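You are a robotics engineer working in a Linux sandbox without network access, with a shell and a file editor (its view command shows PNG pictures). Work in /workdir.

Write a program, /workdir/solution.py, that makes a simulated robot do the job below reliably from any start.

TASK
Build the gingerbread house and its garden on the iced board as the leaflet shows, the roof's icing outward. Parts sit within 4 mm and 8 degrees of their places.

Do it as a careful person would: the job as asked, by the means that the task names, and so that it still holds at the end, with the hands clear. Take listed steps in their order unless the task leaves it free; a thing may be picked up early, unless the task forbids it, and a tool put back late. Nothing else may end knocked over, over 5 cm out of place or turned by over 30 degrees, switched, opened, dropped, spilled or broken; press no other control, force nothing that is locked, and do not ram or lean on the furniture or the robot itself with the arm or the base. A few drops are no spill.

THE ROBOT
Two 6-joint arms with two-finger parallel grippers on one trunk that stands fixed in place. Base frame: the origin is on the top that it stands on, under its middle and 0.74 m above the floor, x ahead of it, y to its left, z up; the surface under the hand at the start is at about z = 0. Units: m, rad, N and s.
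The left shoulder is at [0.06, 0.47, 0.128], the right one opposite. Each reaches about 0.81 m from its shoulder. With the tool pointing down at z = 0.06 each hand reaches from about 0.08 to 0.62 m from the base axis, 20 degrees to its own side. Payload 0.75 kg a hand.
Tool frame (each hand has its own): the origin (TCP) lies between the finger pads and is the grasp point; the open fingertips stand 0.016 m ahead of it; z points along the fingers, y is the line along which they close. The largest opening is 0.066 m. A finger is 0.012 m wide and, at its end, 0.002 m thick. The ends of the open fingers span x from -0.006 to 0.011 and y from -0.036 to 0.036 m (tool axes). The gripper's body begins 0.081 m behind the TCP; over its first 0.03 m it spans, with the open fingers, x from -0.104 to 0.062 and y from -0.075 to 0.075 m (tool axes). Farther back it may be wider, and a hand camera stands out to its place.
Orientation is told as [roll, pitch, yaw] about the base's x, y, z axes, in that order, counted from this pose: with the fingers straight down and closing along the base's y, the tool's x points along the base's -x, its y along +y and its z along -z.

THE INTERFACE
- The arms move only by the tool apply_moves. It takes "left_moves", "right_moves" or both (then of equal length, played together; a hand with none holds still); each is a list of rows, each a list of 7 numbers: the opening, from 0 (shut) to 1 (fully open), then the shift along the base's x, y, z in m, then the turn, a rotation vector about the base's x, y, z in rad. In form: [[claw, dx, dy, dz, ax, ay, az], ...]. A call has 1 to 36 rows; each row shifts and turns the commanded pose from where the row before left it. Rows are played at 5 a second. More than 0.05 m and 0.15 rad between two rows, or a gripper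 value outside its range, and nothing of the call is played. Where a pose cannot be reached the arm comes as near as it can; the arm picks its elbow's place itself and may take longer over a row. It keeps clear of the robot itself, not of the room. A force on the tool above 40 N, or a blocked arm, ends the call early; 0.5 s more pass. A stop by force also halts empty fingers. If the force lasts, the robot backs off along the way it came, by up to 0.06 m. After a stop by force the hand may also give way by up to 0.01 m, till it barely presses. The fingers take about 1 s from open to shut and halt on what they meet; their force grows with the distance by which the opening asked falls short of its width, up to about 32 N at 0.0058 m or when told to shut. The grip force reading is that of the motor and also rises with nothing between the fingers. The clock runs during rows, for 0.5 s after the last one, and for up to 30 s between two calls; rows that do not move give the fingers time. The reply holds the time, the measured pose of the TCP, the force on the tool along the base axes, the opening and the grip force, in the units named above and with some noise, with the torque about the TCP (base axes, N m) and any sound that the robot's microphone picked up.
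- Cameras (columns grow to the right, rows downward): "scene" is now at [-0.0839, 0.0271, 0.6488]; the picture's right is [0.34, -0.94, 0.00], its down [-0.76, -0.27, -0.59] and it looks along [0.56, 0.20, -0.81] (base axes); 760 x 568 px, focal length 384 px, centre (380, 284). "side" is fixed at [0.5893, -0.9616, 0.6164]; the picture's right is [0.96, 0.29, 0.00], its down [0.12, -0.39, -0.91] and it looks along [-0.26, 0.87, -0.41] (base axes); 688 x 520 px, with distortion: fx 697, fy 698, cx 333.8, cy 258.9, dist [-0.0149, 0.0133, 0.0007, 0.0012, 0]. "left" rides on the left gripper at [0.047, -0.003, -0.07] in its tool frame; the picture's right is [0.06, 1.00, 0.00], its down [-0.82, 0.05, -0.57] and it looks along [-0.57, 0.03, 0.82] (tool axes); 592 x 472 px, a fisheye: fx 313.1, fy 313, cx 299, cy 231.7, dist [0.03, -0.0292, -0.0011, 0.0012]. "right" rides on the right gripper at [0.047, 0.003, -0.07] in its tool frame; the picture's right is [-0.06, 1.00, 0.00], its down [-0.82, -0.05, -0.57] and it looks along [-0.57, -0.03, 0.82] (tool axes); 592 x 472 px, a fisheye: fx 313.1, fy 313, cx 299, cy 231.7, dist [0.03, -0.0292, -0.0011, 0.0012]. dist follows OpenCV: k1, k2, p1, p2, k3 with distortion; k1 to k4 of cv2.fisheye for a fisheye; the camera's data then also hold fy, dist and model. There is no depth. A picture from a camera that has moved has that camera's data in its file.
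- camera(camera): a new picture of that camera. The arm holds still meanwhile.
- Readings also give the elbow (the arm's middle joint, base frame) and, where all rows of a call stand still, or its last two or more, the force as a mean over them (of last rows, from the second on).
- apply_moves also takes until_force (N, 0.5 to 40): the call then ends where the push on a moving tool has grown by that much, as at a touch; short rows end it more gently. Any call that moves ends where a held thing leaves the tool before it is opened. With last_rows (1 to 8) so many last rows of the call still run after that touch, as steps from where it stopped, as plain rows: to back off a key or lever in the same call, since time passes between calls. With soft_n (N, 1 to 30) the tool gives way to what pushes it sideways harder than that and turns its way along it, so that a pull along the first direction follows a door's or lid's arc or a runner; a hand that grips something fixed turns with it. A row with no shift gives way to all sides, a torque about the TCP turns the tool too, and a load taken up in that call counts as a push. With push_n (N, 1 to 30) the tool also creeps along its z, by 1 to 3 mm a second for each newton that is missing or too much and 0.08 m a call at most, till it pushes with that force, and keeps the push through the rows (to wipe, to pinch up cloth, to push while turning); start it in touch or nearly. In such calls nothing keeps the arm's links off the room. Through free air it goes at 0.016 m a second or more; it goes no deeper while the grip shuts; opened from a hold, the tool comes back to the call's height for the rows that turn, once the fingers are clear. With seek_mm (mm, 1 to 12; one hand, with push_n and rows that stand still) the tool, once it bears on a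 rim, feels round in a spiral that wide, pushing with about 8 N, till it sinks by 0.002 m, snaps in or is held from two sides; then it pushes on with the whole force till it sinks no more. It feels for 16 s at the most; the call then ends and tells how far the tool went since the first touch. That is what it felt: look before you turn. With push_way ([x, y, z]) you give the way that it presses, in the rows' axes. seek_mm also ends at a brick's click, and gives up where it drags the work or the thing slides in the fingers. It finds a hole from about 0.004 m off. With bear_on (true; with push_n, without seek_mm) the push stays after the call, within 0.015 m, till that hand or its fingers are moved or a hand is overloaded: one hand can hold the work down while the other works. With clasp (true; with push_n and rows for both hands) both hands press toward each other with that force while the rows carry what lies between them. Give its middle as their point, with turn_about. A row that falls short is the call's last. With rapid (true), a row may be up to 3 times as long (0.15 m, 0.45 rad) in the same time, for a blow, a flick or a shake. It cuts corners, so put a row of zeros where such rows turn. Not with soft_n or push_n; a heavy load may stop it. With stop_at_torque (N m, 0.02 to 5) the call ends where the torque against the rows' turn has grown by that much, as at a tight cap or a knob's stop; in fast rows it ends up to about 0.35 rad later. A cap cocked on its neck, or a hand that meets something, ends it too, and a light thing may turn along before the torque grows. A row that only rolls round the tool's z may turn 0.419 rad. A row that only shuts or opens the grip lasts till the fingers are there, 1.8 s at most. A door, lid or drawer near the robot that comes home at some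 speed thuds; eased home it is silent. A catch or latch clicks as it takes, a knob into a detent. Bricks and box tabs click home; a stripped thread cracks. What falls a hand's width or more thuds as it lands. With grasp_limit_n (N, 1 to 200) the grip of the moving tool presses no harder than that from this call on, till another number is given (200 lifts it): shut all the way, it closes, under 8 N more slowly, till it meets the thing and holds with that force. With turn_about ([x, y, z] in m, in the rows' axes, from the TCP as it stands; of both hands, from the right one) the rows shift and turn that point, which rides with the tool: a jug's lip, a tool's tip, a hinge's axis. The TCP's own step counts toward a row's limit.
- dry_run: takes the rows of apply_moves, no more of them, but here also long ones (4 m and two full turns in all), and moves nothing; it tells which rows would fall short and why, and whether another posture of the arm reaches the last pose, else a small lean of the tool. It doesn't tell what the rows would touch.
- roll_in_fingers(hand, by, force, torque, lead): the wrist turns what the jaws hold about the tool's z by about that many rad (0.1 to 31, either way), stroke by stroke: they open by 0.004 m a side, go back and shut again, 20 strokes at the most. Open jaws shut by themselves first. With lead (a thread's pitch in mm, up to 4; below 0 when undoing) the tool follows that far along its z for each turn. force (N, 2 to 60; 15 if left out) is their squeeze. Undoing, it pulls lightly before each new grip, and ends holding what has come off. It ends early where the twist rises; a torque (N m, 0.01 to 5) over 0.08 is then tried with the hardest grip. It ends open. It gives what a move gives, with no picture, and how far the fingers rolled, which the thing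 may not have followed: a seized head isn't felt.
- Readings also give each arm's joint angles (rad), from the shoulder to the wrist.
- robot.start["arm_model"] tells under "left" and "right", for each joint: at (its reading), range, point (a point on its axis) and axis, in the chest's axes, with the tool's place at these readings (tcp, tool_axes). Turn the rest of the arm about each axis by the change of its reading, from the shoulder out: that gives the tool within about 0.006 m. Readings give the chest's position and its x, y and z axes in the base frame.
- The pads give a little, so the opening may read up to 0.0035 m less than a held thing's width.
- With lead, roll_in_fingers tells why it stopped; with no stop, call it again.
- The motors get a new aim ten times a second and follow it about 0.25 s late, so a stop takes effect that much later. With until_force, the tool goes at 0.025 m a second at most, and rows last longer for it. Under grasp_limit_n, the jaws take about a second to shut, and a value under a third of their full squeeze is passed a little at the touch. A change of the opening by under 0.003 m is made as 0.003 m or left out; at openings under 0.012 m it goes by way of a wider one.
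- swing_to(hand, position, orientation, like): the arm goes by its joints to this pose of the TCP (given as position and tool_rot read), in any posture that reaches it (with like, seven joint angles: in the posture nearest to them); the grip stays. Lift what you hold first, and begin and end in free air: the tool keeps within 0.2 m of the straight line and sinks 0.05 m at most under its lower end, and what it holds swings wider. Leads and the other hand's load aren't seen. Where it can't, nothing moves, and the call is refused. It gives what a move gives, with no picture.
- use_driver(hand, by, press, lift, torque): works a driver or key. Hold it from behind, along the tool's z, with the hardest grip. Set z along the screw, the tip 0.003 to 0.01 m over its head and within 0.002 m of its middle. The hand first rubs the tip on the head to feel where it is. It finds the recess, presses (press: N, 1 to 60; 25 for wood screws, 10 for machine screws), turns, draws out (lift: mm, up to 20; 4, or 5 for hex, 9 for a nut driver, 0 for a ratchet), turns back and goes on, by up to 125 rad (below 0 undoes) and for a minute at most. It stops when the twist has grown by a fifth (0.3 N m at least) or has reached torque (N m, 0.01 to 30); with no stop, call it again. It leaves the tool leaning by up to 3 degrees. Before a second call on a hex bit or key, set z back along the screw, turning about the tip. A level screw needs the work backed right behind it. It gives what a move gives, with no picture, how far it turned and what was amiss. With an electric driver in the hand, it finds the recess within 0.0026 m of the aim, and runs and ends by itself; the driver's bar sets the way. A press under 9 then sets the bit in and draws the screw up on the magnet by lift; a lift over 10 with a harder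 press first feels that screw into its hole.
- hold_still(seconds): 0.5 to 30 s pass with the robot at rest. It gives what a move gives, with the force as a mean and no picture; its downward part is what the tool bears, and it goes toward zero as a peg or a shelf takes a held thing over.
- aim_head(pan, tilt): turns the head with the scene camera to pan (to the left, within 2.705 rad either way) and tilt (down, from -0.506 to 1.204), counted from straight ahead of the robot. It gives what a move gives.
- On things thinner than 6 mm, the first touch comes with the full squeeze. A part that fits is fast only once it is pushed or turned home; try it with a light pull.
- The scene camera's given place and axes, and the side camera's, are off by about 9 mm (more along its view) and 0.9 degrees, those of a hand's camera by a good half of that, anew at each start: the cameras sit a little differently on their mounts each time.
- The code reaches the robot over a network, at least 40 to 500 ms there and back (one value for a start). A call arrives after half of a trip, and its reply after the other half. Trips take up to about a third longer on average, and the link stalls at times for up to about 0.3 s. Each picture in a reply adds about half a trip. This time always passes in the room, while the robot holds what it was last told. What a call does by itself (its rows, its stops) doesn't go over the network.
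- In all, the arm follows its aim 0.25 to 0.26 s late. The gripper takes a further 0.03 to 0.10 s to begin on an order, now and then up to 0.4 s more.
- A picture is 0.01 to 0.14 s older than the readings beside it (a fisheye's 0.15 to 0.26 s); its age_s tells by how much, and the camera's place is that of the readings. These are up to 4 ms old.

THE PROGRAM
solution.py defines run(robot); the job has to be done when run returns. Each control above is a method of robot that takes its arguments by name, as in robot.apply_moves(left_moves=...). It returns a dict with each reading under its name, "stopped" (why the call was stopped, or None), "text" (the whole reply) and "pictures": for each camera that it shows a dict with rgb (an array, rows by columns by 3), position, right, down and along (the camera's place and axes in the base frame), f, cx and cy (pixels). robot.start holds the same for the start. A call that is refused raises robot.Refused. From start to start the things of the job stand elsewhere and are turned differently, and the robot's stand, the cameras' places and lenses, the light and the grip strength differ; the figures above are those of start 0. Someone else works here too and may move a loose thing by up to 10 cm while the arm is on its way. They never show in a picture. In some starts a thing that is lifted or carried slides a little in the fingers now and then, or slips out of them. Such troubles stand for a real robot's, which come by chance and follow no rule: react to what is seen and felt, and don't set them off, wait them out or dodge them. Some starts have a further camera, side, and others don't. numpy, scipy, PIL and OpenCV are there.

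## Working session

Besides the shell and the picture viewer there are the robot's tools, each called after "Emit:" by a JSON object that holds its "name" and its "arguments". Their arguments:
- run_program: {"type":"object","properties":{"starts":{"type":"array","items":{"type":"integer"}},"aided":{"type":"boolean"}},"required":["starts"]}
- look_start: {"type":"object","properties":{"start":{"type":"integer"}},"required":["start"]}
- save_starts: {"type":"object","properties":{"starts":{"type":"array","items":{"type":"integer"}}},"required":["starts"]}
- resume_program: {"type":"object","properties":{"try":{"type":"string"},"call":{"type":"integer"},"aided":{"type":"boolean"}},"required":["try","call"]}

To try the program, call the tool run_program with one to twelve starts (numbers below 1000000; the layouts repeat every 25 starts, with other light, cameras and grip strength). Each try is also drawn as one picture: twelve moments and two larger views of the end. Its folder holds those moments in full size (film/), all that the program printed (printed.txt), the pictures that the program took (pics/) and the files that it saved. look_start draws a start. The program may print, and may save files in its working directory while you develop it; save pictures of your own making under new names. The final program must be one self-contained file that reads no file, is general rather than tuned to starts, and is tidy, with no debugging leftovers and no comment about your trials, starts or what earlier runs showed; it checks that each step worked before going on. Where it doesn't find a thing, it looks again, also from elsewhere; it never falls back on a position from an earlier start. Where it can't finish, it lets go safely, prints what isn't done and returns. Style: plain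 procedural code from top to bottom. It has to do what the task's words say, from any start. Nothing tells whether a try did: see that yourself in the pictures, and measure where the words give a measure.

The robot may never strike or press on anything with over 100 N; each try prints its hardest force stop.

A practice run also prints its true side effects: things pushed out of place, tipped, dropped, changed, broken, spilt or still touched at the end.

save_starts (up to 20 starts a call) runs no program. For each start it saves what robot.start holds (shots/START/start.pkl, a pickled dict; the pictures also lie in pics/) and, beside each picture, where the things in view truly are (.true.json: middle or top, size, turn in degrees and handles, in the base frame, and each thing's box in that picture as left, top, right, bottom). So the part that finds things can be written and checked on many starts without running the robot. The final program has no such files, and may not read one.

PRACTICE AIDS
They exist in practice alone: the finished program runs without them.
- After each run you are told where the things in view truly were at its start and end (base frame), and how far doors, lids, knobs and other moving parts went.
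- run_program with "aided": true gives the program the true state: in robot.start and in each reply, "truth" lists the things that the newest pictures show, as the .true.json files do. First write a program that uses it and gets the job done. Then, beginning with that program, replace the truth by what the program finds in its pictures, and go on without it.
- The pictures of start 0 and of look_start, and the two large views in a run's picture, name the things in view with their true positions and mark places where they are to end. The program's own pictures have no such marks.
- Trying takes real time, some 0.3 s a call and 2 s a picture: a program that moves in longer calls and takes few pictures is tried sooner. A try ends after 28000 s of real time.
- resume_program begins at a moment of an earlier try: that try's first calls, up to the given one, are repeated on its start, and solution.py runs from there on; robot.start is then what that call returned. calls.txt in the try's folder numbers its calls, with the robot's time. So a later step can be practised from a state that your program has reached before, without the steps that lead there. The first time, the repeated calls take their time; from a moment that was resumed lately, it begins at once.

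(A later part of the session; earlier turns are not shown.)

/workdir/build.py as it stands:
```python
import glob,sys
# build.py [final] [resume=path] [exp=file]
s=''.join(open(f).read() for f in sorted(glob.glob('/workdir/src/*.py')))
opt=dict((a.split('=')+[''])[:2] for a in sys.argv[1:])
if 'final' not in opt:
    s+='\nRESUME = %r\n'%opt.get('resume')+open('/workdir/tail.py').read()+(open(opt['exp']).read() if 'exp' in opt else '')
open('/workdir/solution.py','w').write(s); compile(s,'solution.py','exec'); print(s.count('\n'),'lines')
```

```bash
cd /workdir && ls && wc -l src/*.py && python3 build.py && wc -l solution.py
```

```text
ba.py
build.py
cl
dev.py
dv.py
ed.py
exp1.py
exp2.py
explib.py
fing.pkl
fing0.py
fing1.py
geo.py
kin0.py
kin1.pkl
kin1.py
kin2.pkl
kin2.py
lg
m.py
mont.py
pics
plotj.py
runs
shapeba.py
shots
so.py
solution.py
src
st.py
start0
sv.py
t1.py
t2.py
t3.py
t4.py
t5.py
t6.py
tail.py
tb.py
tb2.py
tf.py
tg.py
ti.py
tj.py
tk.py
tl.py
tm.py
tn.py
tp.py
tq.py
tq2.py
tr.py
tr.sh
truth.pkl
ts.py
tt.py
tu.py
tv.py
tw.py
tw2.py
tw3.py
tx.py
v
  194 src/a_base.py
  211 src/b_shapes.py
  228 src/c_vision.py
  251 src/d_world.py
  243 src/e_motion.py
  188 src/f_look.py
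  157 src/g_plan.py
  336 src/h_skills.py
  163 src/z_main.py
 1971 total
2120 lines
2120 solution.py
```

```bash
cd /workdir && cat src/h_skills.py
```

```text
# ---------------------------------------------------------------- taking and setting parts

PLACED = spread(1.2, (2, 1, 1))                     # how a part may settle when it is let go
GENTLE, FULL = 10, 200                              # limits to a grip, in N
ASIDES = np.array([(0, 0), (0, 0), (1.5, 1.5), (-1.5, -1.5), (-1.5, 1.5), (1.5, -1.5)]) * MM


def off_goal(part):
    """How the middle of a part is shifted from its goal, along the board's axes, and by what angle it is turned."""
    middle = shift(z=part.shape.height / 2)
    goal, pose = part.goal @ middle, inv(where(world.board)) @ where(part) @ middle
    angles = [apart(goal, pose @ inv(middle) @ like @ middle)[1] for like in likenesses(part.shape)]
    if part.shape.round:
        along = goal[:3, 2] @ pose[:3, 2]
        angles = [np.arccos(min(abs(along) if part.shape is STICK else along, 1))]
    return pose[:3, 3] - goal[:3, 3], min(angles)


def is_seated(part):
    """Whether a part rests where it should, though a roof panel or the stick may be off along the ridge."""
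    if part.on is not world.board or part.lost:
        return False
    off, angle = off_goal(part)
    if part.shape in (ROOF, STICK):
        return norm(off[::2]) < 0.005 and abs(off[1]) < 0.014 and angle < 7 * DEG
    return norm(off) < 0.0035 and angle < 7 * DEG


def is_home(part):
    return is_seated(part) and (part.shape not in (ROOF, STICK) or abs(off_goal(part)[0][1]) < 0.0025)


def nearest_arm(part):
    return min((arm for arm in world.arms if not load_of(arm)), key=lambda arm: norm(SHOULDER[arm.name] - where(part)[:3, 3]))


def find_again(part):
    """Look for a part that wasn't where it should be."""
    if part.on:
        seen, support_seen = watch(nearest_arm(part), [part, part.on])
        if not support_seen:
            find_fixture(part.on, where(part.on)[:3, 3])
            seen, _ = watch(nearest_arm(part), [part, part.on])
        part.lost = not seen
    if part.lost and part.shape in LOLLIPOPS.values():
        find_lollipop(part)
    if part.lost:
        raise Trouble("it can't be found")


def check_grip(arm, part):
    if not is_gripped(arm, part.grip):
        put(part, None, where(part), ANYWHERE)
        part.lost = True
        raise Trouble("it slipped out of the fingers")


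def grip_on(part):
    """The grip as it has turned out."""
    return Record(**{**vars(part.grip), "pose": inv(part.local)})


def is_gripped(arm, grip):
    return max(grip.width - 0.0055, 0.0006) < arm.gap < grip.width + 0.001


def close_on(arm, part, grip):
    """Shut the fingers on a part, which centres it and lays it flat against the pads."""
    ball = grip.width > 0.02
    off = to_vector(inv(where(arm) @ PINCH) @ where(part) @ grip.pose @ PINCH) * (1, 0, 1, ball, 1, ball)
    set_gap(arm, 0, 2)
    if not is_gripped(arm, grip):
        set_gap(arm, grip.gap)
        glide(arm, where(arm) @ grip.back)
        part.lost = part.on not in world.arms
        raise Trouble("the fingers missed it")
    part.grip = grip
    local = PINCH @ from_vector(off) @ inv(grip.pose @ PINCH)
    sliding = spread((2.5, 0.15, 2.5), 3 if ball else (0.4, 3, 0.4))
    sliding = carried(inv(local) @ PINCH, sliding)
    put(part, arm, local, sliding / 2, sliding)


def come_to(arm, part, grip):
    """Bring the open fingers around a part, looking on the way."""
    things = [part.on] * (part.on in (world.board, world.rack, world.tray)) + [part]
    travel(arm, reach(arm, where(part) @ grip.pose @ grip.back), grip.gap)
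    if not any(look(arm, *things)) and things[1:]:
        part.lost = True
        raise Trouble("it isn't where it was")
    settle(arm, where(part) @ grip.pose @ grip.back @ shift(z=0.008), 0.002)
    glide(arm, where(part) @ grip.pose)
    if (inv(where(part) @ grip.pose) @ where(arm))[2, 3] > -0.006:
        settle(arm, where(part) @ grip.pose, 0.0016, 2)
    look(arm, *things)
    if apart(where(arm), where(part) @ grip.pose)[0] > 0.0045:
        glide(arm, where(arm) @ grip.back)
        raise Trouble("the fingers didn't get around it")


def take(part, hold):
    """Make sure that a part is still there, grip it and lift it straight up."""
    arm, support = hold.arm, part.on
    part.local = part.local @ inv(where(part)) @ hold.pose
    if not watch(arm, [part, support] if support else [part])[0]:
        part.lost = True
        raise Trouble("it isn't where it was")
    come_to(arm, part, hold.grip)
    close_on(arm, part, hold.grip)
    if support:
        loosen(support, NUDGE / 16)
    lift(arm)
    check_grip(arm, part)


def lift(arm):
    """Raise a hand straight up, gently at first, by as much of 0.1 m as it can reach."""
    paths = [lines(arm, [shift(z=rise) @ where(arm)], 0.004) for rise in (0.1, 0.08, 0.06, 0.045, 0.03, 0.015)]
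    if not any(paths):
        raise Trouble(f"the {arm.name} hand can't go up from there")
    path = next(filter(None, paths))
    follow(arm, path[:3] + path[::-4][::-1])


def back_off():
    """Take the hands out of tight places: straight up with a part, else back along the fingers."""
    for arm in sorted(world.arms, key=lambda arm: bool(load_of(arm))):
        if room(arm, [arm.q], arm.gap, scenery_for(arm), held(arm))[0] < 0.01:
            lift(arm) if load_of(arm) else glide(arm, where(arm) @ shift(z=-BACK))


def hand_over(part, handover):
    """Pass a part to the other hand; both grip gently while they share it, since two firm grips could snap it."""
    giver, taker = part.on, part.on.other
    travel(giver, handover.q)
    check_grip(giver, part)
    loosen(part, part.leeway / 2)
    if not watch(taker, [part], views=2)[0]:
        raise Trouble("it can't be seen in the hand")
    part.local, given = part.local @ handover.like, part.grip
    come_to(taker, part, handover.grip)
    try:
        for arm in world.arms:
            set_squeeze(arm, GENTLE)
        close_on(taker, part, handover.grip)
        set_gap(giver, given.gap)
    finally:
        for arm in (taker, giver):
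            set_squeeze(arm, FULL)
    glide(giver, where(giver) @ given.back)
    travel(giver, giver.home)
    check_grip(taker, part)


def tool_for(part, pose):
    """The tool pose that holds a part at a pose on the board."""
    return where(world.board) @ pose @ inv(part.local)


def sunk(part, goal):
    """How far the highest corner of a held part's foot is above its goal."""
    foot = part.shape.surface[part.shape.surface[:, 2] < 1e-6]
    return apply(inv(where(world.board)) @ where(part), foot)[:, 2].max() - goal[2, 3]


def line_up(arm, part, pose):
    """Hold a part at a pose just over its place, as the cameras of both hands see it."""
    settle(arm, tool_for(part, shift(z=0.006) @ pose), 0.001, 2)
    look(arm, world.board, part)
    settle(arm, tool_for(part, pose), 0.001, 1)
    look(arm.other, world.board, part)
    settle(arm, tool_for(part, pose), 0.0006)


def rocking(part, goal, cock, lean):
    """The poses by which a plate enters its slot: one corner of its foot first, which slides across the slot until
    it catches, then along it to its end."""
    foot = part.shape.outline[part.shape.outline[:, 1] == 0, 0].max()
    signs = np.sign([cock, lean, 1])
    corner = shift(*signs * (foot, part.shape.half, 0))
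    return [goal @ shift(*signs * place * MM) @ corner @ turn("x", -leaning * lean) @ turn("y", cocking * cock) @ inv(corner)
            for place, cocking, leaning in (((-3, -2.3, 11), 1, 1), ((-3, -2.3, 5.5), 1, 1), ((-3, 2.3, 4.5), 1, 1),
                                            ((1, 0.5, 3), 1, 0.3), ((0.7, 0, 2), 0.1, 0))]


def way_in(arm, part, goal):
    """The poses on the board by which a part goes in, from just over its place on."""
    if part.shape in (ROOF, STICK):
        return [shift(z=0.004) @ goal]
    if part.entry > 0.01 or part.shape.round:
        return [shift(z=part.entry + above) @ goal for above in (0.003, -0.005, -0.035) if part.entry + above > 0]
    tree = scenery([part, world.board])
    for share in (1, 0.6, 0.25):
        ways = [rocking(part, goal, cock * share * DEG, lean * share * DEG) for cock, lean in product((7, -7), (8, -8))]
        holds = [try_hold(arm, grip_on(part), where(world.board) @ way[1], 0.015, tree, 0.04) for way in ways]
        if any(holds):
            return ways[holds.index(min(filter(None, holds), key=lambda hold: hold.cost))]
    return rocking(part, goal, 0.5 * DEG, 0.5 * DEG)


def insert(arm, part, goal, way):
    """Lower a part into its slot, its hole or the notches of the parts below; tells whether it went in."""
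    line_up(arm, part, way[0])
    for pose in way[1:] + [goal]:
        glide(arm, tool_for(part, pose), step=0.004 if part.entry < 0.01 else 0.005, touching=True)
    loosen(part, part.leeway / 2)
    look(arm.other, world.board, part)
    short = sunk(part, goal)
    if 0.0015 < short < min(0.8 * part.entry, 0.015):
        glide(arm, shift(z=-short) @ tool_for(part, goal), touching=True)
    return sunk(part, goal) < 0.005


def lay_roof(arm, part, goal):
    """Stand a roof panel in its hooks, then let it sink on the inner finger, which is drawn out from under it."""
    glide(arm, tool_for(part, goal), step=0.002, touching=True)
    standing, tool = where(world.board) @ goal, where(arm)
    outward = -standing[:3, 1]
    opened = shift(*(0.003 * outward)) @ tool
    tip = apply(opened @ PINCH, (0, 0, 0.008)) - 0.0065 * outward
    edge = apply(where(world.board) @ part.goal @ steeper(5 * DEG), (apply(inv(standing), tip)[0], 0.003, 0.084))
    drawn = shift(*(edge - tip)) @ opened
    glide(arm, opened, opened, opened, openings=0.013, touching=True)
    glide(arm, drawn, drawn @ shift(z=-0.005), step=0.002, touching=True)


def is_inside_out(view, part):
    """Whether a view shows a roof panel's icing on the face that was taken for the plain one, or the reverse."""
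    side = np.sign(apply(inv(where(part)), view.pose[:3, 3])[1])
    spots = pixels(view, apply(where(part), box(np.arange(-52, 53), [3 * side], np.arange(10, 75))))
    shown = in_frame(view, spots) & (sample(view.hidden, spots, 0) == 0)
    if is_edge_on(view, part) or shown.mean() < 0.5:
        return False
    blue = np.log(sample(view.rgb[..., 2], spots[shown]) + 12)
    icing = np.mean(blue > np.quantile(blue, 0.25) + 0.5)
    return icing < 0.03 if side < 0 else icing > 0.2


def let_go(arm, part, pose):
    """Draw the open hand back from a part on the board, and look at how that rests."""
    put(part, world.board, pose, PLACED)
    glide(arm, where(arm) @ part.grip.back, step=0.007)
    seen = [look(each, world.board, part)[1] for each in (arm, arm.other)]
    if part.shape in (ROOF, STICK) or not all(seen) and not is_home(part):
        seen.append(watch(arm, [part, world.board])[0])
    part.lost = not any(seen)


def set_down(part, hold):
    """Carry a part over its place, line it up by both cameras, set it there and let go."""
    arm, board = hold.arm, world.board
    goal = inv(where(board)) @ hold.pose
    over, way = shift(z=part.entry + 0.02) @ goal, way_in(arm, part, goal)
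    travel(arm, reach(arm, tool_for(part, over), hold.q))
    check_grip(arm, part)
    loosen(part, part.leeway / 2)
    coming = [reach(arm, tool, hold.q) for tool in (tool_for(part, way[0]), tool_for(part, goal), tool_for(part, goal) @ hold.grip.back)]
    seen, board_seen = watch(arm.other, [part, board], coming, 2)
    if not board_seen:
        find_fixture(board, where(board)[:3, 3])
    if not (seen and board_seen):
        raise Trouble("it can't be seen over its place")
    if part.shape is ROOF:
        if is_inside_out(arm.other.view, part):
            put(part, arm, part.local @ FLIPS[1], part.leeway)
            raise Trouble("its icing faces inward")
        line_up(arm, part, way[0])
        lay_roof(arm, part, goal)
        return let_go(arm, part, part.goal)
    if part.shape is STICK:
        line_up(arm, part, way[0])
        settle(arm, tool_for(part, goal), 0.0007, 2)
    else:
        for aside in ASIDES:
            if insert(arm, part, goal, [goal @ shift(*aside) @ inv(goal) @ pose for pose in way]):
                break
            glide(arm, shift(z=part.entry + 0.015 - sunk(part, goal)) @ where(arm), step=0.005)
            check_grip(arm, part)
            loosen(part, part.leeway / 2)
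            watch(arm.other, [part, board], coming, 2)
        else:
            raise Trouble("it doesn't go in")
    set_gap(arm, part.grip.gap)
    let_go(arm, part, part.goal if part.shape is STICK else goal)


def nudge(part):
    """Push a roof panel or the stick along the ridge to its place, by its end, with shut fingers."""
    board, off = world.board, off_goal(part)[0]
    way = -np.sign(off[1]) * np.array([0, 1.0, 0])
    end = apply(part.goal, (0, 0, part.shape.height / 2)) + off * (1, 0, 1) - way * (0.06 if part.shape is STICK else 0.062)
    tips, tree, holds = finger(FINGER[:4], 0, 1), scenery(), []
    for arm, lean, roll in product(world.arms, range(35, 81, 15), range(0, 360, 45)):
        tool = from_axes(way, way * np.sin(lean * DEG) - UP * np.cos(lean * DEG), end) @ turn("z", roll * DEG)
        tool = tool @ shift(-PINCH_X, 0, -0.015)
        tool = shift(*(-way * ((apply(tool, np.r_[tips, tips * (1, -1, 1)]) - end) @ way).max())) @ tool
        grip = Record(pose=shift(*(-way * (abs(off[1]) + 0.008))) @ tool, back=shift(z=-BACK), gap=0.0, cost=0.0, end=tool)
        holds.append(try_hold(arm, grip, where(board), 0, tree, 0.08))
    if not any(holds):
        raise Trouble("its end is out of reach")
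    hold = min(filter(None, holds), key=lambda hold: hold.cost)
    arm, part.grip = hold.arm, hold.grip
    travel(arm, reach(arm, where(board) @ part.grip.pose @ part.grip.back), 0.0)
    look(arm, board, part)
    settle(arm, where(board) @ part.grip.pose, 0.001)
    glide(arm, where(board) @ part.grip.end, step=0.002, touching=True)
    settle(arm, where(board) @ part.grip.end, 0.001, 1)
    glide(arm, where(board) @ part.grip.pose)
    let_go(arm, part, shift(*off / 2) @ part.goal)


def lay_aside(part):
    """Lower a held part onto a free spot of the table, if possible tilted as it is, and let go of it there."""
    arm, grip, tree, holds = part.on, grip_on(part), scenery([part], finished_house()), []
    for k in range(900):
        if k == 600 and holds:
            break
        pose = turn("z", RANDOM.uniform(-np.pi, np.pi)) @ (where(part) if k < 600 else DOWN @ part.local)
        points = np.vstack([apply(pose, part.shape.surface), apply(pose @ grip.pose, FINGER + 0.002 * UP)])
        spot = (*RANDOM.uniform((0.1, -0.25), (0.5, 0.4)) - pose[:2, 3], 0.001 - points[:, 2].min())
        free = min(tree.query(points[:-len(FINGER)] + spot)[0].min(), 0.04)
        hold = free > 0.012 and try_hold(arm, grip, shift(*spot) @ pose, 0.04, tree, 0.15)
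        if hold:
            hold.cost -= 100 * free
            holds.append(hold)
    if not holds:
        raise Trouble("there is no free spot to lay it on")
    pose = min(holds, key=lambda hold: hold.cost).pose
    travel(arm, reach(arm, shift(z=0.04) @ pose @ grip.pose))
    glide(arm, pose @ grip.pose, step=0.005, touching=True)
    set_gap(arm, grip.gap)
    put(part, None, where(part), LYING)
    glide(arm, where(arm) @ grip.back)
    part.lost = not look(arm, part)[0]
```

```bash
cd /workdir && cat src/z_main.py src/g_plan.py
```

```text
# ---------------------------------------------------------------- the job

def add_arm(hand):
    start = world.robot.start
    lens, reading = make_view(start["pictures"][hand]), joint_reading(start, hand)
    world.robot.swing_to(hand=hand, position=start[hand + "_position"], orientation=start[hand + "_tool_rot"],
                         like=start[hand + "_joint angles"])
    mount = inv(tool_reading(start, hand)) @ lens.pose
    joints = add_thing(hand + " joints", covariance=np.diag((np.array([1, 1, 1.5, 2.5, 2.5, 3]) * DEG) ** 2))
    home = inverse(hand, shift(0.3, 0.3 * np.sign(SHOULDER[hand][1]), 0.27) @ DOWN)
    arm = add_thing(hand, None, joints, np.eye(4), FLEX, reading=reading, offsets=np.zeros(6),
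                    sag=SAG, play=PLAY, sides=np.zeros(6), gap=start[hand + "_finger_gap"], opening=WIDEST, mount=mount, lens=lens, home=home)
    arm.camera, lens.arm = add_thing(hand + " camera", None, arm, mount, spread((3, 3, 6), 0.4)), arm
    aim_at_reading(arm)
    pose_arm(arm)
    return arm


def add_part(name, shape, on, local, goal, entry=0.008, needs=()):
    """A part with its place in the rack or the tray, its goal on the board, how deep it goes in there, and the
    numbers of the parts that it rests on."""
    world.parts.append(add_thing(name, shape, on, local, IN_SLOT, goal=goal, entry=entry, needs=needs, lost=not on))


def set_up(robot):
    vars(world).clear()
    vars(world).update(robot=robot, things=[], parts=[], covariance=np.zeros((0, 0)), floor=0.17, side_wall=0.595)
    left, right = world.arms = [add_arm(hand) for hand in HANDS]
    left.other, right.other = right, left
    world.board, world.rack, world.tray = add_thing("board", BOARD), add_thing("rack", RACK), add_thing("tray", TRAY)
    rack, tray, across = world.rack, world.tray, turn("z", np.pi / 2)
    stand = [shift(0, -0.1 + 0.04 * k, 0.008) for k in range(6)]
    for k, side in enumerate((-1, 1)):
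        add_part("side wall", WALL, rack, stand[k], shift(0.043 * side, 0.032, 0.008) @ across)
    add_part("door gable", DOOR_GABLE, rack, stand[4], shift(0, -0.011, 0.016), 0.072, (0, 1))
    add_part("window gable", WINDOW_GABLE, rack, stand[5], shift(0, 0.075, 0.016), 0.072, (0, 1))
    for k, side in enumerate((-1, 1)):
        add_part("roof panel", ROOF, rack, stand[2 + k], shift(0, 0.032, 0.016) @ turn("z", side * np.pi / 2)
                 @ shift(0, -0.061, 0.0668) @ turn("x", -np.pi / 4) @ shift(y=-0.003), needs=(2, 3))
    add_part("candy stick", STICK, tray, shift(-0.06, -0.095, 0.03) @ turn("y", np.pi / 2),
             shift(0, 0.092, 0.15) @ turn("x", np.pi / 2), needs=(4, 5))
    for side in (-1, 1):
        add_part("lower tree half", LOWER_TREE, tray, shift(0.042 * side, 0, 0.0125), shift(0.107 * side, 0.02, 0.008))
    for k, side in enumerate((-1, 1)):
        add_part("pointed tree half", POINTED_TREE, tray, shift(0.042 * side, 0.045, 0.0125),
                 shift(0.107 * side, 0.02, 0.016) @ across, 0.05, (7 + k,))
    add_part("gingerbread man", MAN, tray, shift(-0.044, -0.045, 0.0125), shift(-0.058, -0.075, 0.008))
    add_part("fence", FENCE, tray, shift(0.036, -0.045, 0.0125), shift(0.058, -0.075, 0.008))
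    for colour, x in HOLES.items():
        add_part(colour + " lollipop", LOLLIPOPS[colour], None, shift(0.3, 0, -1), shift(x * MM, -0.072, 0.008))
    world.first_covariance = world.covariance.copy()


def holds_on(part):
    """The holds by which a part can be taken, with room to spare if there are such."""
    holds = best_holds(part, [where(part)], 0.035, 0.08) or best_holds(part, [where(part)], 0.02, 0.02)
    if not holds:
        raise Trouble("it is out of reach")
    return holds


def mend(part):
    """Look closely at a part on the board that seems to sit wrongly; push it to its place or take it up again."""
    part.lost = not watch(nearest_arm(part), [part, world.board], views=2)[0]
    if part.lost or is_home(part):
        return
    if is_seated(part):
        nudge(part)
    elif any(other.on is world.board and world.parts.index(part) in other.needs for other in world.parts):
        raise Trouble("it sits wrongly under other parts")
    else:
        take(part, plan(part, holds_on(part), 0.1)[0])


def next_step(part):
    if part.lost:
        find_again(part)
    elif part.on in world.arms:
        _, end, handover = plan(part, [Record(arm=part.on, grip=grip_on(part), cost=0)], 0.02)
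        set_down(part, end) if end else hand_over(part, handover)
    elif part.on is world.board:
        mend(part)
    else:
        take(part, plan(part, holds_on(part), 0.1)[0])


def is_handy(part):
    """Whether a lollipop lies off the board, where it can still be taken when the house stands."""
    points = apply(inv(where(world.board)) @ where(part), part.shape.surface)
    if part.lost or part.on in world.arms or (abs(points[:, :2]) < (0.135, 0.1)).all(1).any():
        return False
    return bool(best_holds(part, [where(part)], 0.035, 0.08, more=finished_house()))


def next_step_aside(part):
    if part.lost:
        find_again(part)
    elif part.on in world.arms:
        lay_aside(part)
    else:
        take(part, holds_on(part)[0])


def attempt(part, step):
    """Do a step; if that goes wrong, say why and draw back."""
    try:
        step(part)
        return True
    except (Trouble, world.robot.Refused) as trouble:
        print(f"{part.name}: {trouble}")
    with suppress(Trouble, world.robot.Refused):
        back_off()
    return False


def bring(part, step, is_there):
    """Take a part from wherever it is to where it should be, a step at a time, and don't keep it in the hand."""
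    troubles = 0
    for _ in range(20):
        if is_there(part) or troubles == 5:
            break
        troubles += not attempt(part, step)
    if part.on in world.arms:
        attempt(part, lay_aside)


def inspect():
    """See each part on the board once more."""
    unseen = [part for part in world.parts if part.on is world.board]
    while unseen:
        part = unseen.pop()
        arm = nearest_arm(part)
        part.lost = not watch(arm, [part, world.board])[0]
        unseen = [other for other in unseen if part.lost or is_edge_on(arm.view, other) or not sight(arm.view, other)]


def build():
    for part in world.parts[-2:]:
        bring(part, next_step_aside, is_handy)
    for _ in range(2):
        for part in world.parts:
            if all(is_seated(world.parts[k]) for k in part.needs):
                bring(part, next_step, is_home)
        inspect()
        if all(is_home(part) for part in world.parts):
            break


def run(robot):
    set_up(robot)
    try:
        survey()
        build()
    except (Trouble, robot.Refused) as trouble:
        print(f"Stopped: {trouble}")
    for arm in world.arms:
        with suppress(Trouble, robot.Refused):
            lay_aside(load_of(arm)) if load_of(arm) else back_off()
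            travel(arm, arm.home, WIDEST)
    left_over = [part.name for part in world.parts if not is_home(part)]
    print("Not done: " + ", ".join(left_over) if left_over else "The house and its garden are built.")


# ---------------------------------------------------------------- choosing grips
# A grip is the pose of the tool in a part's frame, with the gap to come with and a cost.  A hold is a grip by an
# arm on the part at some pose.  Where no hold serves both to take a part and to set it, it is handed over.

PINCH = shift(PINCH_X, 0, 0.007)
FLIPS = (np.eye(4), turn("z", np.pi))
BACK = 0.035                                        # how far open fingers draw back to be clear of a part


def make_grips(shape, pinch, width, cost):
    """The two grips at a pinch, each with the pose from which the fingers set out clear of the part."""
    grips = []
    for flip in FLIPS:
        pose = pinch @ flip @ inv(PINCH)
        points = apply(inv(pose), shape.surface)
        back = max(0.015 + 0.012 - points[abs(points[:, 0] - PINCH_X) < 0.02, 2].min(), 0.03)
        grips.append(Record(pose=pose, back=shift(z=-back), gap=width + 0.012, width=width, cost=cost))
    return grips


@cache
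def grips_of(shape):
    grips = []
    if shape is STICK:
        for angle, station in product(range(-45, 46, 15), (0.06, 0.035, 0.085)):
            grips += make_grips(shape, shift(z=station) @ turn("y", (90 + angle) * DEG) @ shift(z=-0.0035), 0.012,
                                abs(angle) / 60 + 20 * abs(station - 0.06))[:1]
    elif shape.round:
        stem = [(0.031, angle) for angle in range(60, 121, 15)] + [(0.024, 90), (0.024, 120), (0.037, 60), (0.037, 90)]
        for (station, angle), short in product(stem, (0.0035, 0.0055)):
            grips += make_grips(shape, shift(z=station) @ turn("y", angle * DEG) @ shift(z=-short), 0.004,
                                400 * (short - 0.0035) + 30 * abs(station - 0.031))
        for angle, short in product(range(60, 181, 15), (0, 0.003)):
            grips += make_grips(shape, shift(z=0.057) @ turn("y", angle * DEG) @ shift(z=-short), 0.022, 0.3 + 200 * short)
    else:
        outline, middle = np.float32(shape.outline), shape.surface.mean(0) * (1, 0, 1)
        pad = box((-6.5, 0, 6.5), [0], (-11, -5, 0, 4, 9))
        for angle, lane in product(range(-120, 121, 15), np.linspace(-0.3, 0.3, 7) * np.ptp(outline, axis=0).max()):
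            for depth in np.arange(-0.09, 0.02, 0.002):
                pinch = shift(*middle) @ turn("y", (180 + angle) * DEG) @ shift(lane, 0, depth)
                if sum(cv2.pointPolygonTest(outline, spot[::2], False) < 0 for spot in apply(pinch, pad)) < 3:
                    if apply(inv(pinch), shape.surface)[:, 2].min() > -0.04:
                        grips += make_grips(shape, pinch, 0.006, abs(angle) / 120 + 25 * abs(pinch[0, 3]))
                    break
        for angle in range(-70, 71, 10) if shape is POINTED_TREE else ():
            grips += make_grips(shape, shift(z=0.064) @ turn("y", (180 + angle) * DEG), 0.006, abs(angle) / 120)
    return grips


@cache
def likenesses(shape):
    """The turns that leave a part looking the same."""
    if not shape.round:
        return FLIPS[:1] if shape is ROOF else FLIPS
    rolls = [turn("z", k * 15 * DEG) for k in range(24)]
    return rolls + [shift(z=0.12) @ turn("x", np.pi) @ roll for roll in rolls if shape is STICK]


def strain(arm, q):
    """A cost for a posture that is near its limits or has the forearm twisted."""
    spare = np.minimum(q - JOINT_LOW, JOINT_HIGH - q)
    return np.clip(0.4 - spare, 0, None).sum() * 2 + 0.3 * abs(q[3])


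def try_hold(arm, grip, pose, rise, tree, spare):
    """The hold on a part at a pose, if the hand can come there open and can lift the part from there."""
    tool = pose @ grip.pose
    path = [reach(arm, tool, None, spare)] if tool[2, 2] < 0.2 else [None]
    for other in (tool @ grip.back, shift(z=rise / 2) @ tool, shift(z=rise) @ tool):
        if path[-1] is None:
            return None
        path.append(reach(arm, other, path[0], spare))
    clear = -1 if path[-1] is None else room(arm, path, grip.gap, tree).min()
    if clear < 0.02 * spare:
        return None
    return Record(arm=arm, grip=grip, pose=pose, q=path[0],
                  cost=grip.cost + strain(arm, path[0]) + 0.004 / clear + 0.5 * (1 + tool[2, 2]))


def best_holds(part, poses, rise, spare, choices=None, more=()):
    """For each arm and grip, the best hold on the part at one of these poses; the best come first."""
    tree, holds = scenery([part], more), []
    for arm, grip in choices or product(world.arms, grips_of(part.shape)):
        options = [try_hold(arm, grip, pose @ like, rise, tree, spare)
                   for pose, like in product(poses, likenesses(part.shape))]
        holds += sorted(filter(None, options), key=lambda hold: hold.cost)[:1]
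    return sorted(holds, key=lambda hold: hold.cost)


def finished_house():
    """The surfaces of the parts as they will stand on the board."""
    return [apply(where(world.board) @ part.goal, part.shape.surface) for part in world.parts[:-2]]


def release_poses(part):
    """Where a part may be let go: a roof panel stands steeper in its hooks, and the stick hangs over the ridge."""
    goal = where(world.board) @ part.goal
    if part.shape is ROOF:
        return [goal @ steeper(angle * DEG) for angle in (14, 20, 26)]
    return [shift(z=0.0055 * (part.shape is STICK)) @ goal]


def steeper(angle):
    """The move of a roof panel that is raised by an angle while its foot stays in the hooks."""
    return shift(0, 0.003, 0.006 * np.sin(angle)) @ turn("x", angle) @ shift(y=-0.003)


def meeting(part, giver, first, second, tree):
    """The postures in which the other hand can take a part with the second grip, or None."""
    taker = giver.other
    hand = cKDTree(hand_surface(round(first.gap / MM))[0])
    options = []
    for like in likenesses(part.shape):
        theirs = inv(first.pose) @ like @ second.pose
        if theirs[2, 2] < 0.5 and theirs[2, 2] > -0.99:
            points, needs = hand_surface(round(second.gap / MM))
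            if (hand.query(apply(theirs, points), distance_upper_bound=0.03)[0] - 2 * needs).min() > 0.005:
                options.append((like, theirs))
    found = []
    for k in range(60 * bool(options)):
        like, theirs = options[k % len(options)]
        inner = from_axes(UP - theirs[:3, 2], UP + theirs[:3, 2], theirs[:3, 3] / 2)
        tip = RANDOM.uniform(-0.3, 1.4)
        outer = from_axes((0, -SHOULDER[giver.name][1], 0), (np.sin(tip), 0, -np.cos(tip)),
                          RANDOM.normal((0.3, 0.02, 0.24), 0.035))
        tool = outer @ from_vector(np.r_[0, 0, 0, RANDOM.normal(0, 0.3, 3)]) @ inv(inner)
        postures = [reach(arm, pose, None, 0.15) for arm, pose in
                    zip((giver, giver, taker, taker), (tool, tool @ first.back, tool @ theirs, tool @ theirs @ second.back))]
        if all(q is not None for q in postures) and min(room(giver, postures[:2], first.gap, tree).min(),
                                                        room(taker, postures[2:], second.gap, tree).min()) > MARGIN:
            found.append(Record(q=postures[0], like=like, grip=second,
                                cost=strain(giver, postures[0]) + strain(taker, postures[2])))
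            if len(found) == 6:
                break
    return min(found, key=lambda each: each.cost, default=None)


def plan(part, starts, spare):
    """Of some holds, the one to begin with, and either the hold at the goal or the handover that comes next."""
    poses, rise, tree = release_poses(part), part.entry + 0.02, scenery([part])
    ends = best_holds(part, poses, rise, spare, [(start.arm, start.grip) for start in starts]) if starts else []
    pairs = [(a, b) for a, b in product(starts, ends) if a.arm is b.arm and a.grip is b.grip]
    if pairs:
        return *min(pairs, key=lambda pair: pair[0].cost + pair[1].cost), None
    pairs = sorted(product(starts, best_holds(part, poses, rise, 0.12)), key=lambda pair: pair[0].cost + pair[1].cost)
    for start, end in [(a, b) for a, b in pairs if a.arm is not b.arm][:1500]:
        handover = meeting(part, start.arm, start.grip, end.grip, tree)
        if handover:
            return start, None, handover
    middles = sorted(grips_of(part.shape), key=lambda grip: grip.cost)
    for (start, end), middle in product([(a, b) for a, b in pairs if a.arm is b.arm][:12], middles):
        handover = meeting(part, start.arm, start.grip, middle, tree)
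        if handover and meeting(part, start.arm.other, middle, end.grip, tree):
            return start, None, handover
    raise Trouble(f"no way was found to bring the {part.name} to its place")
```

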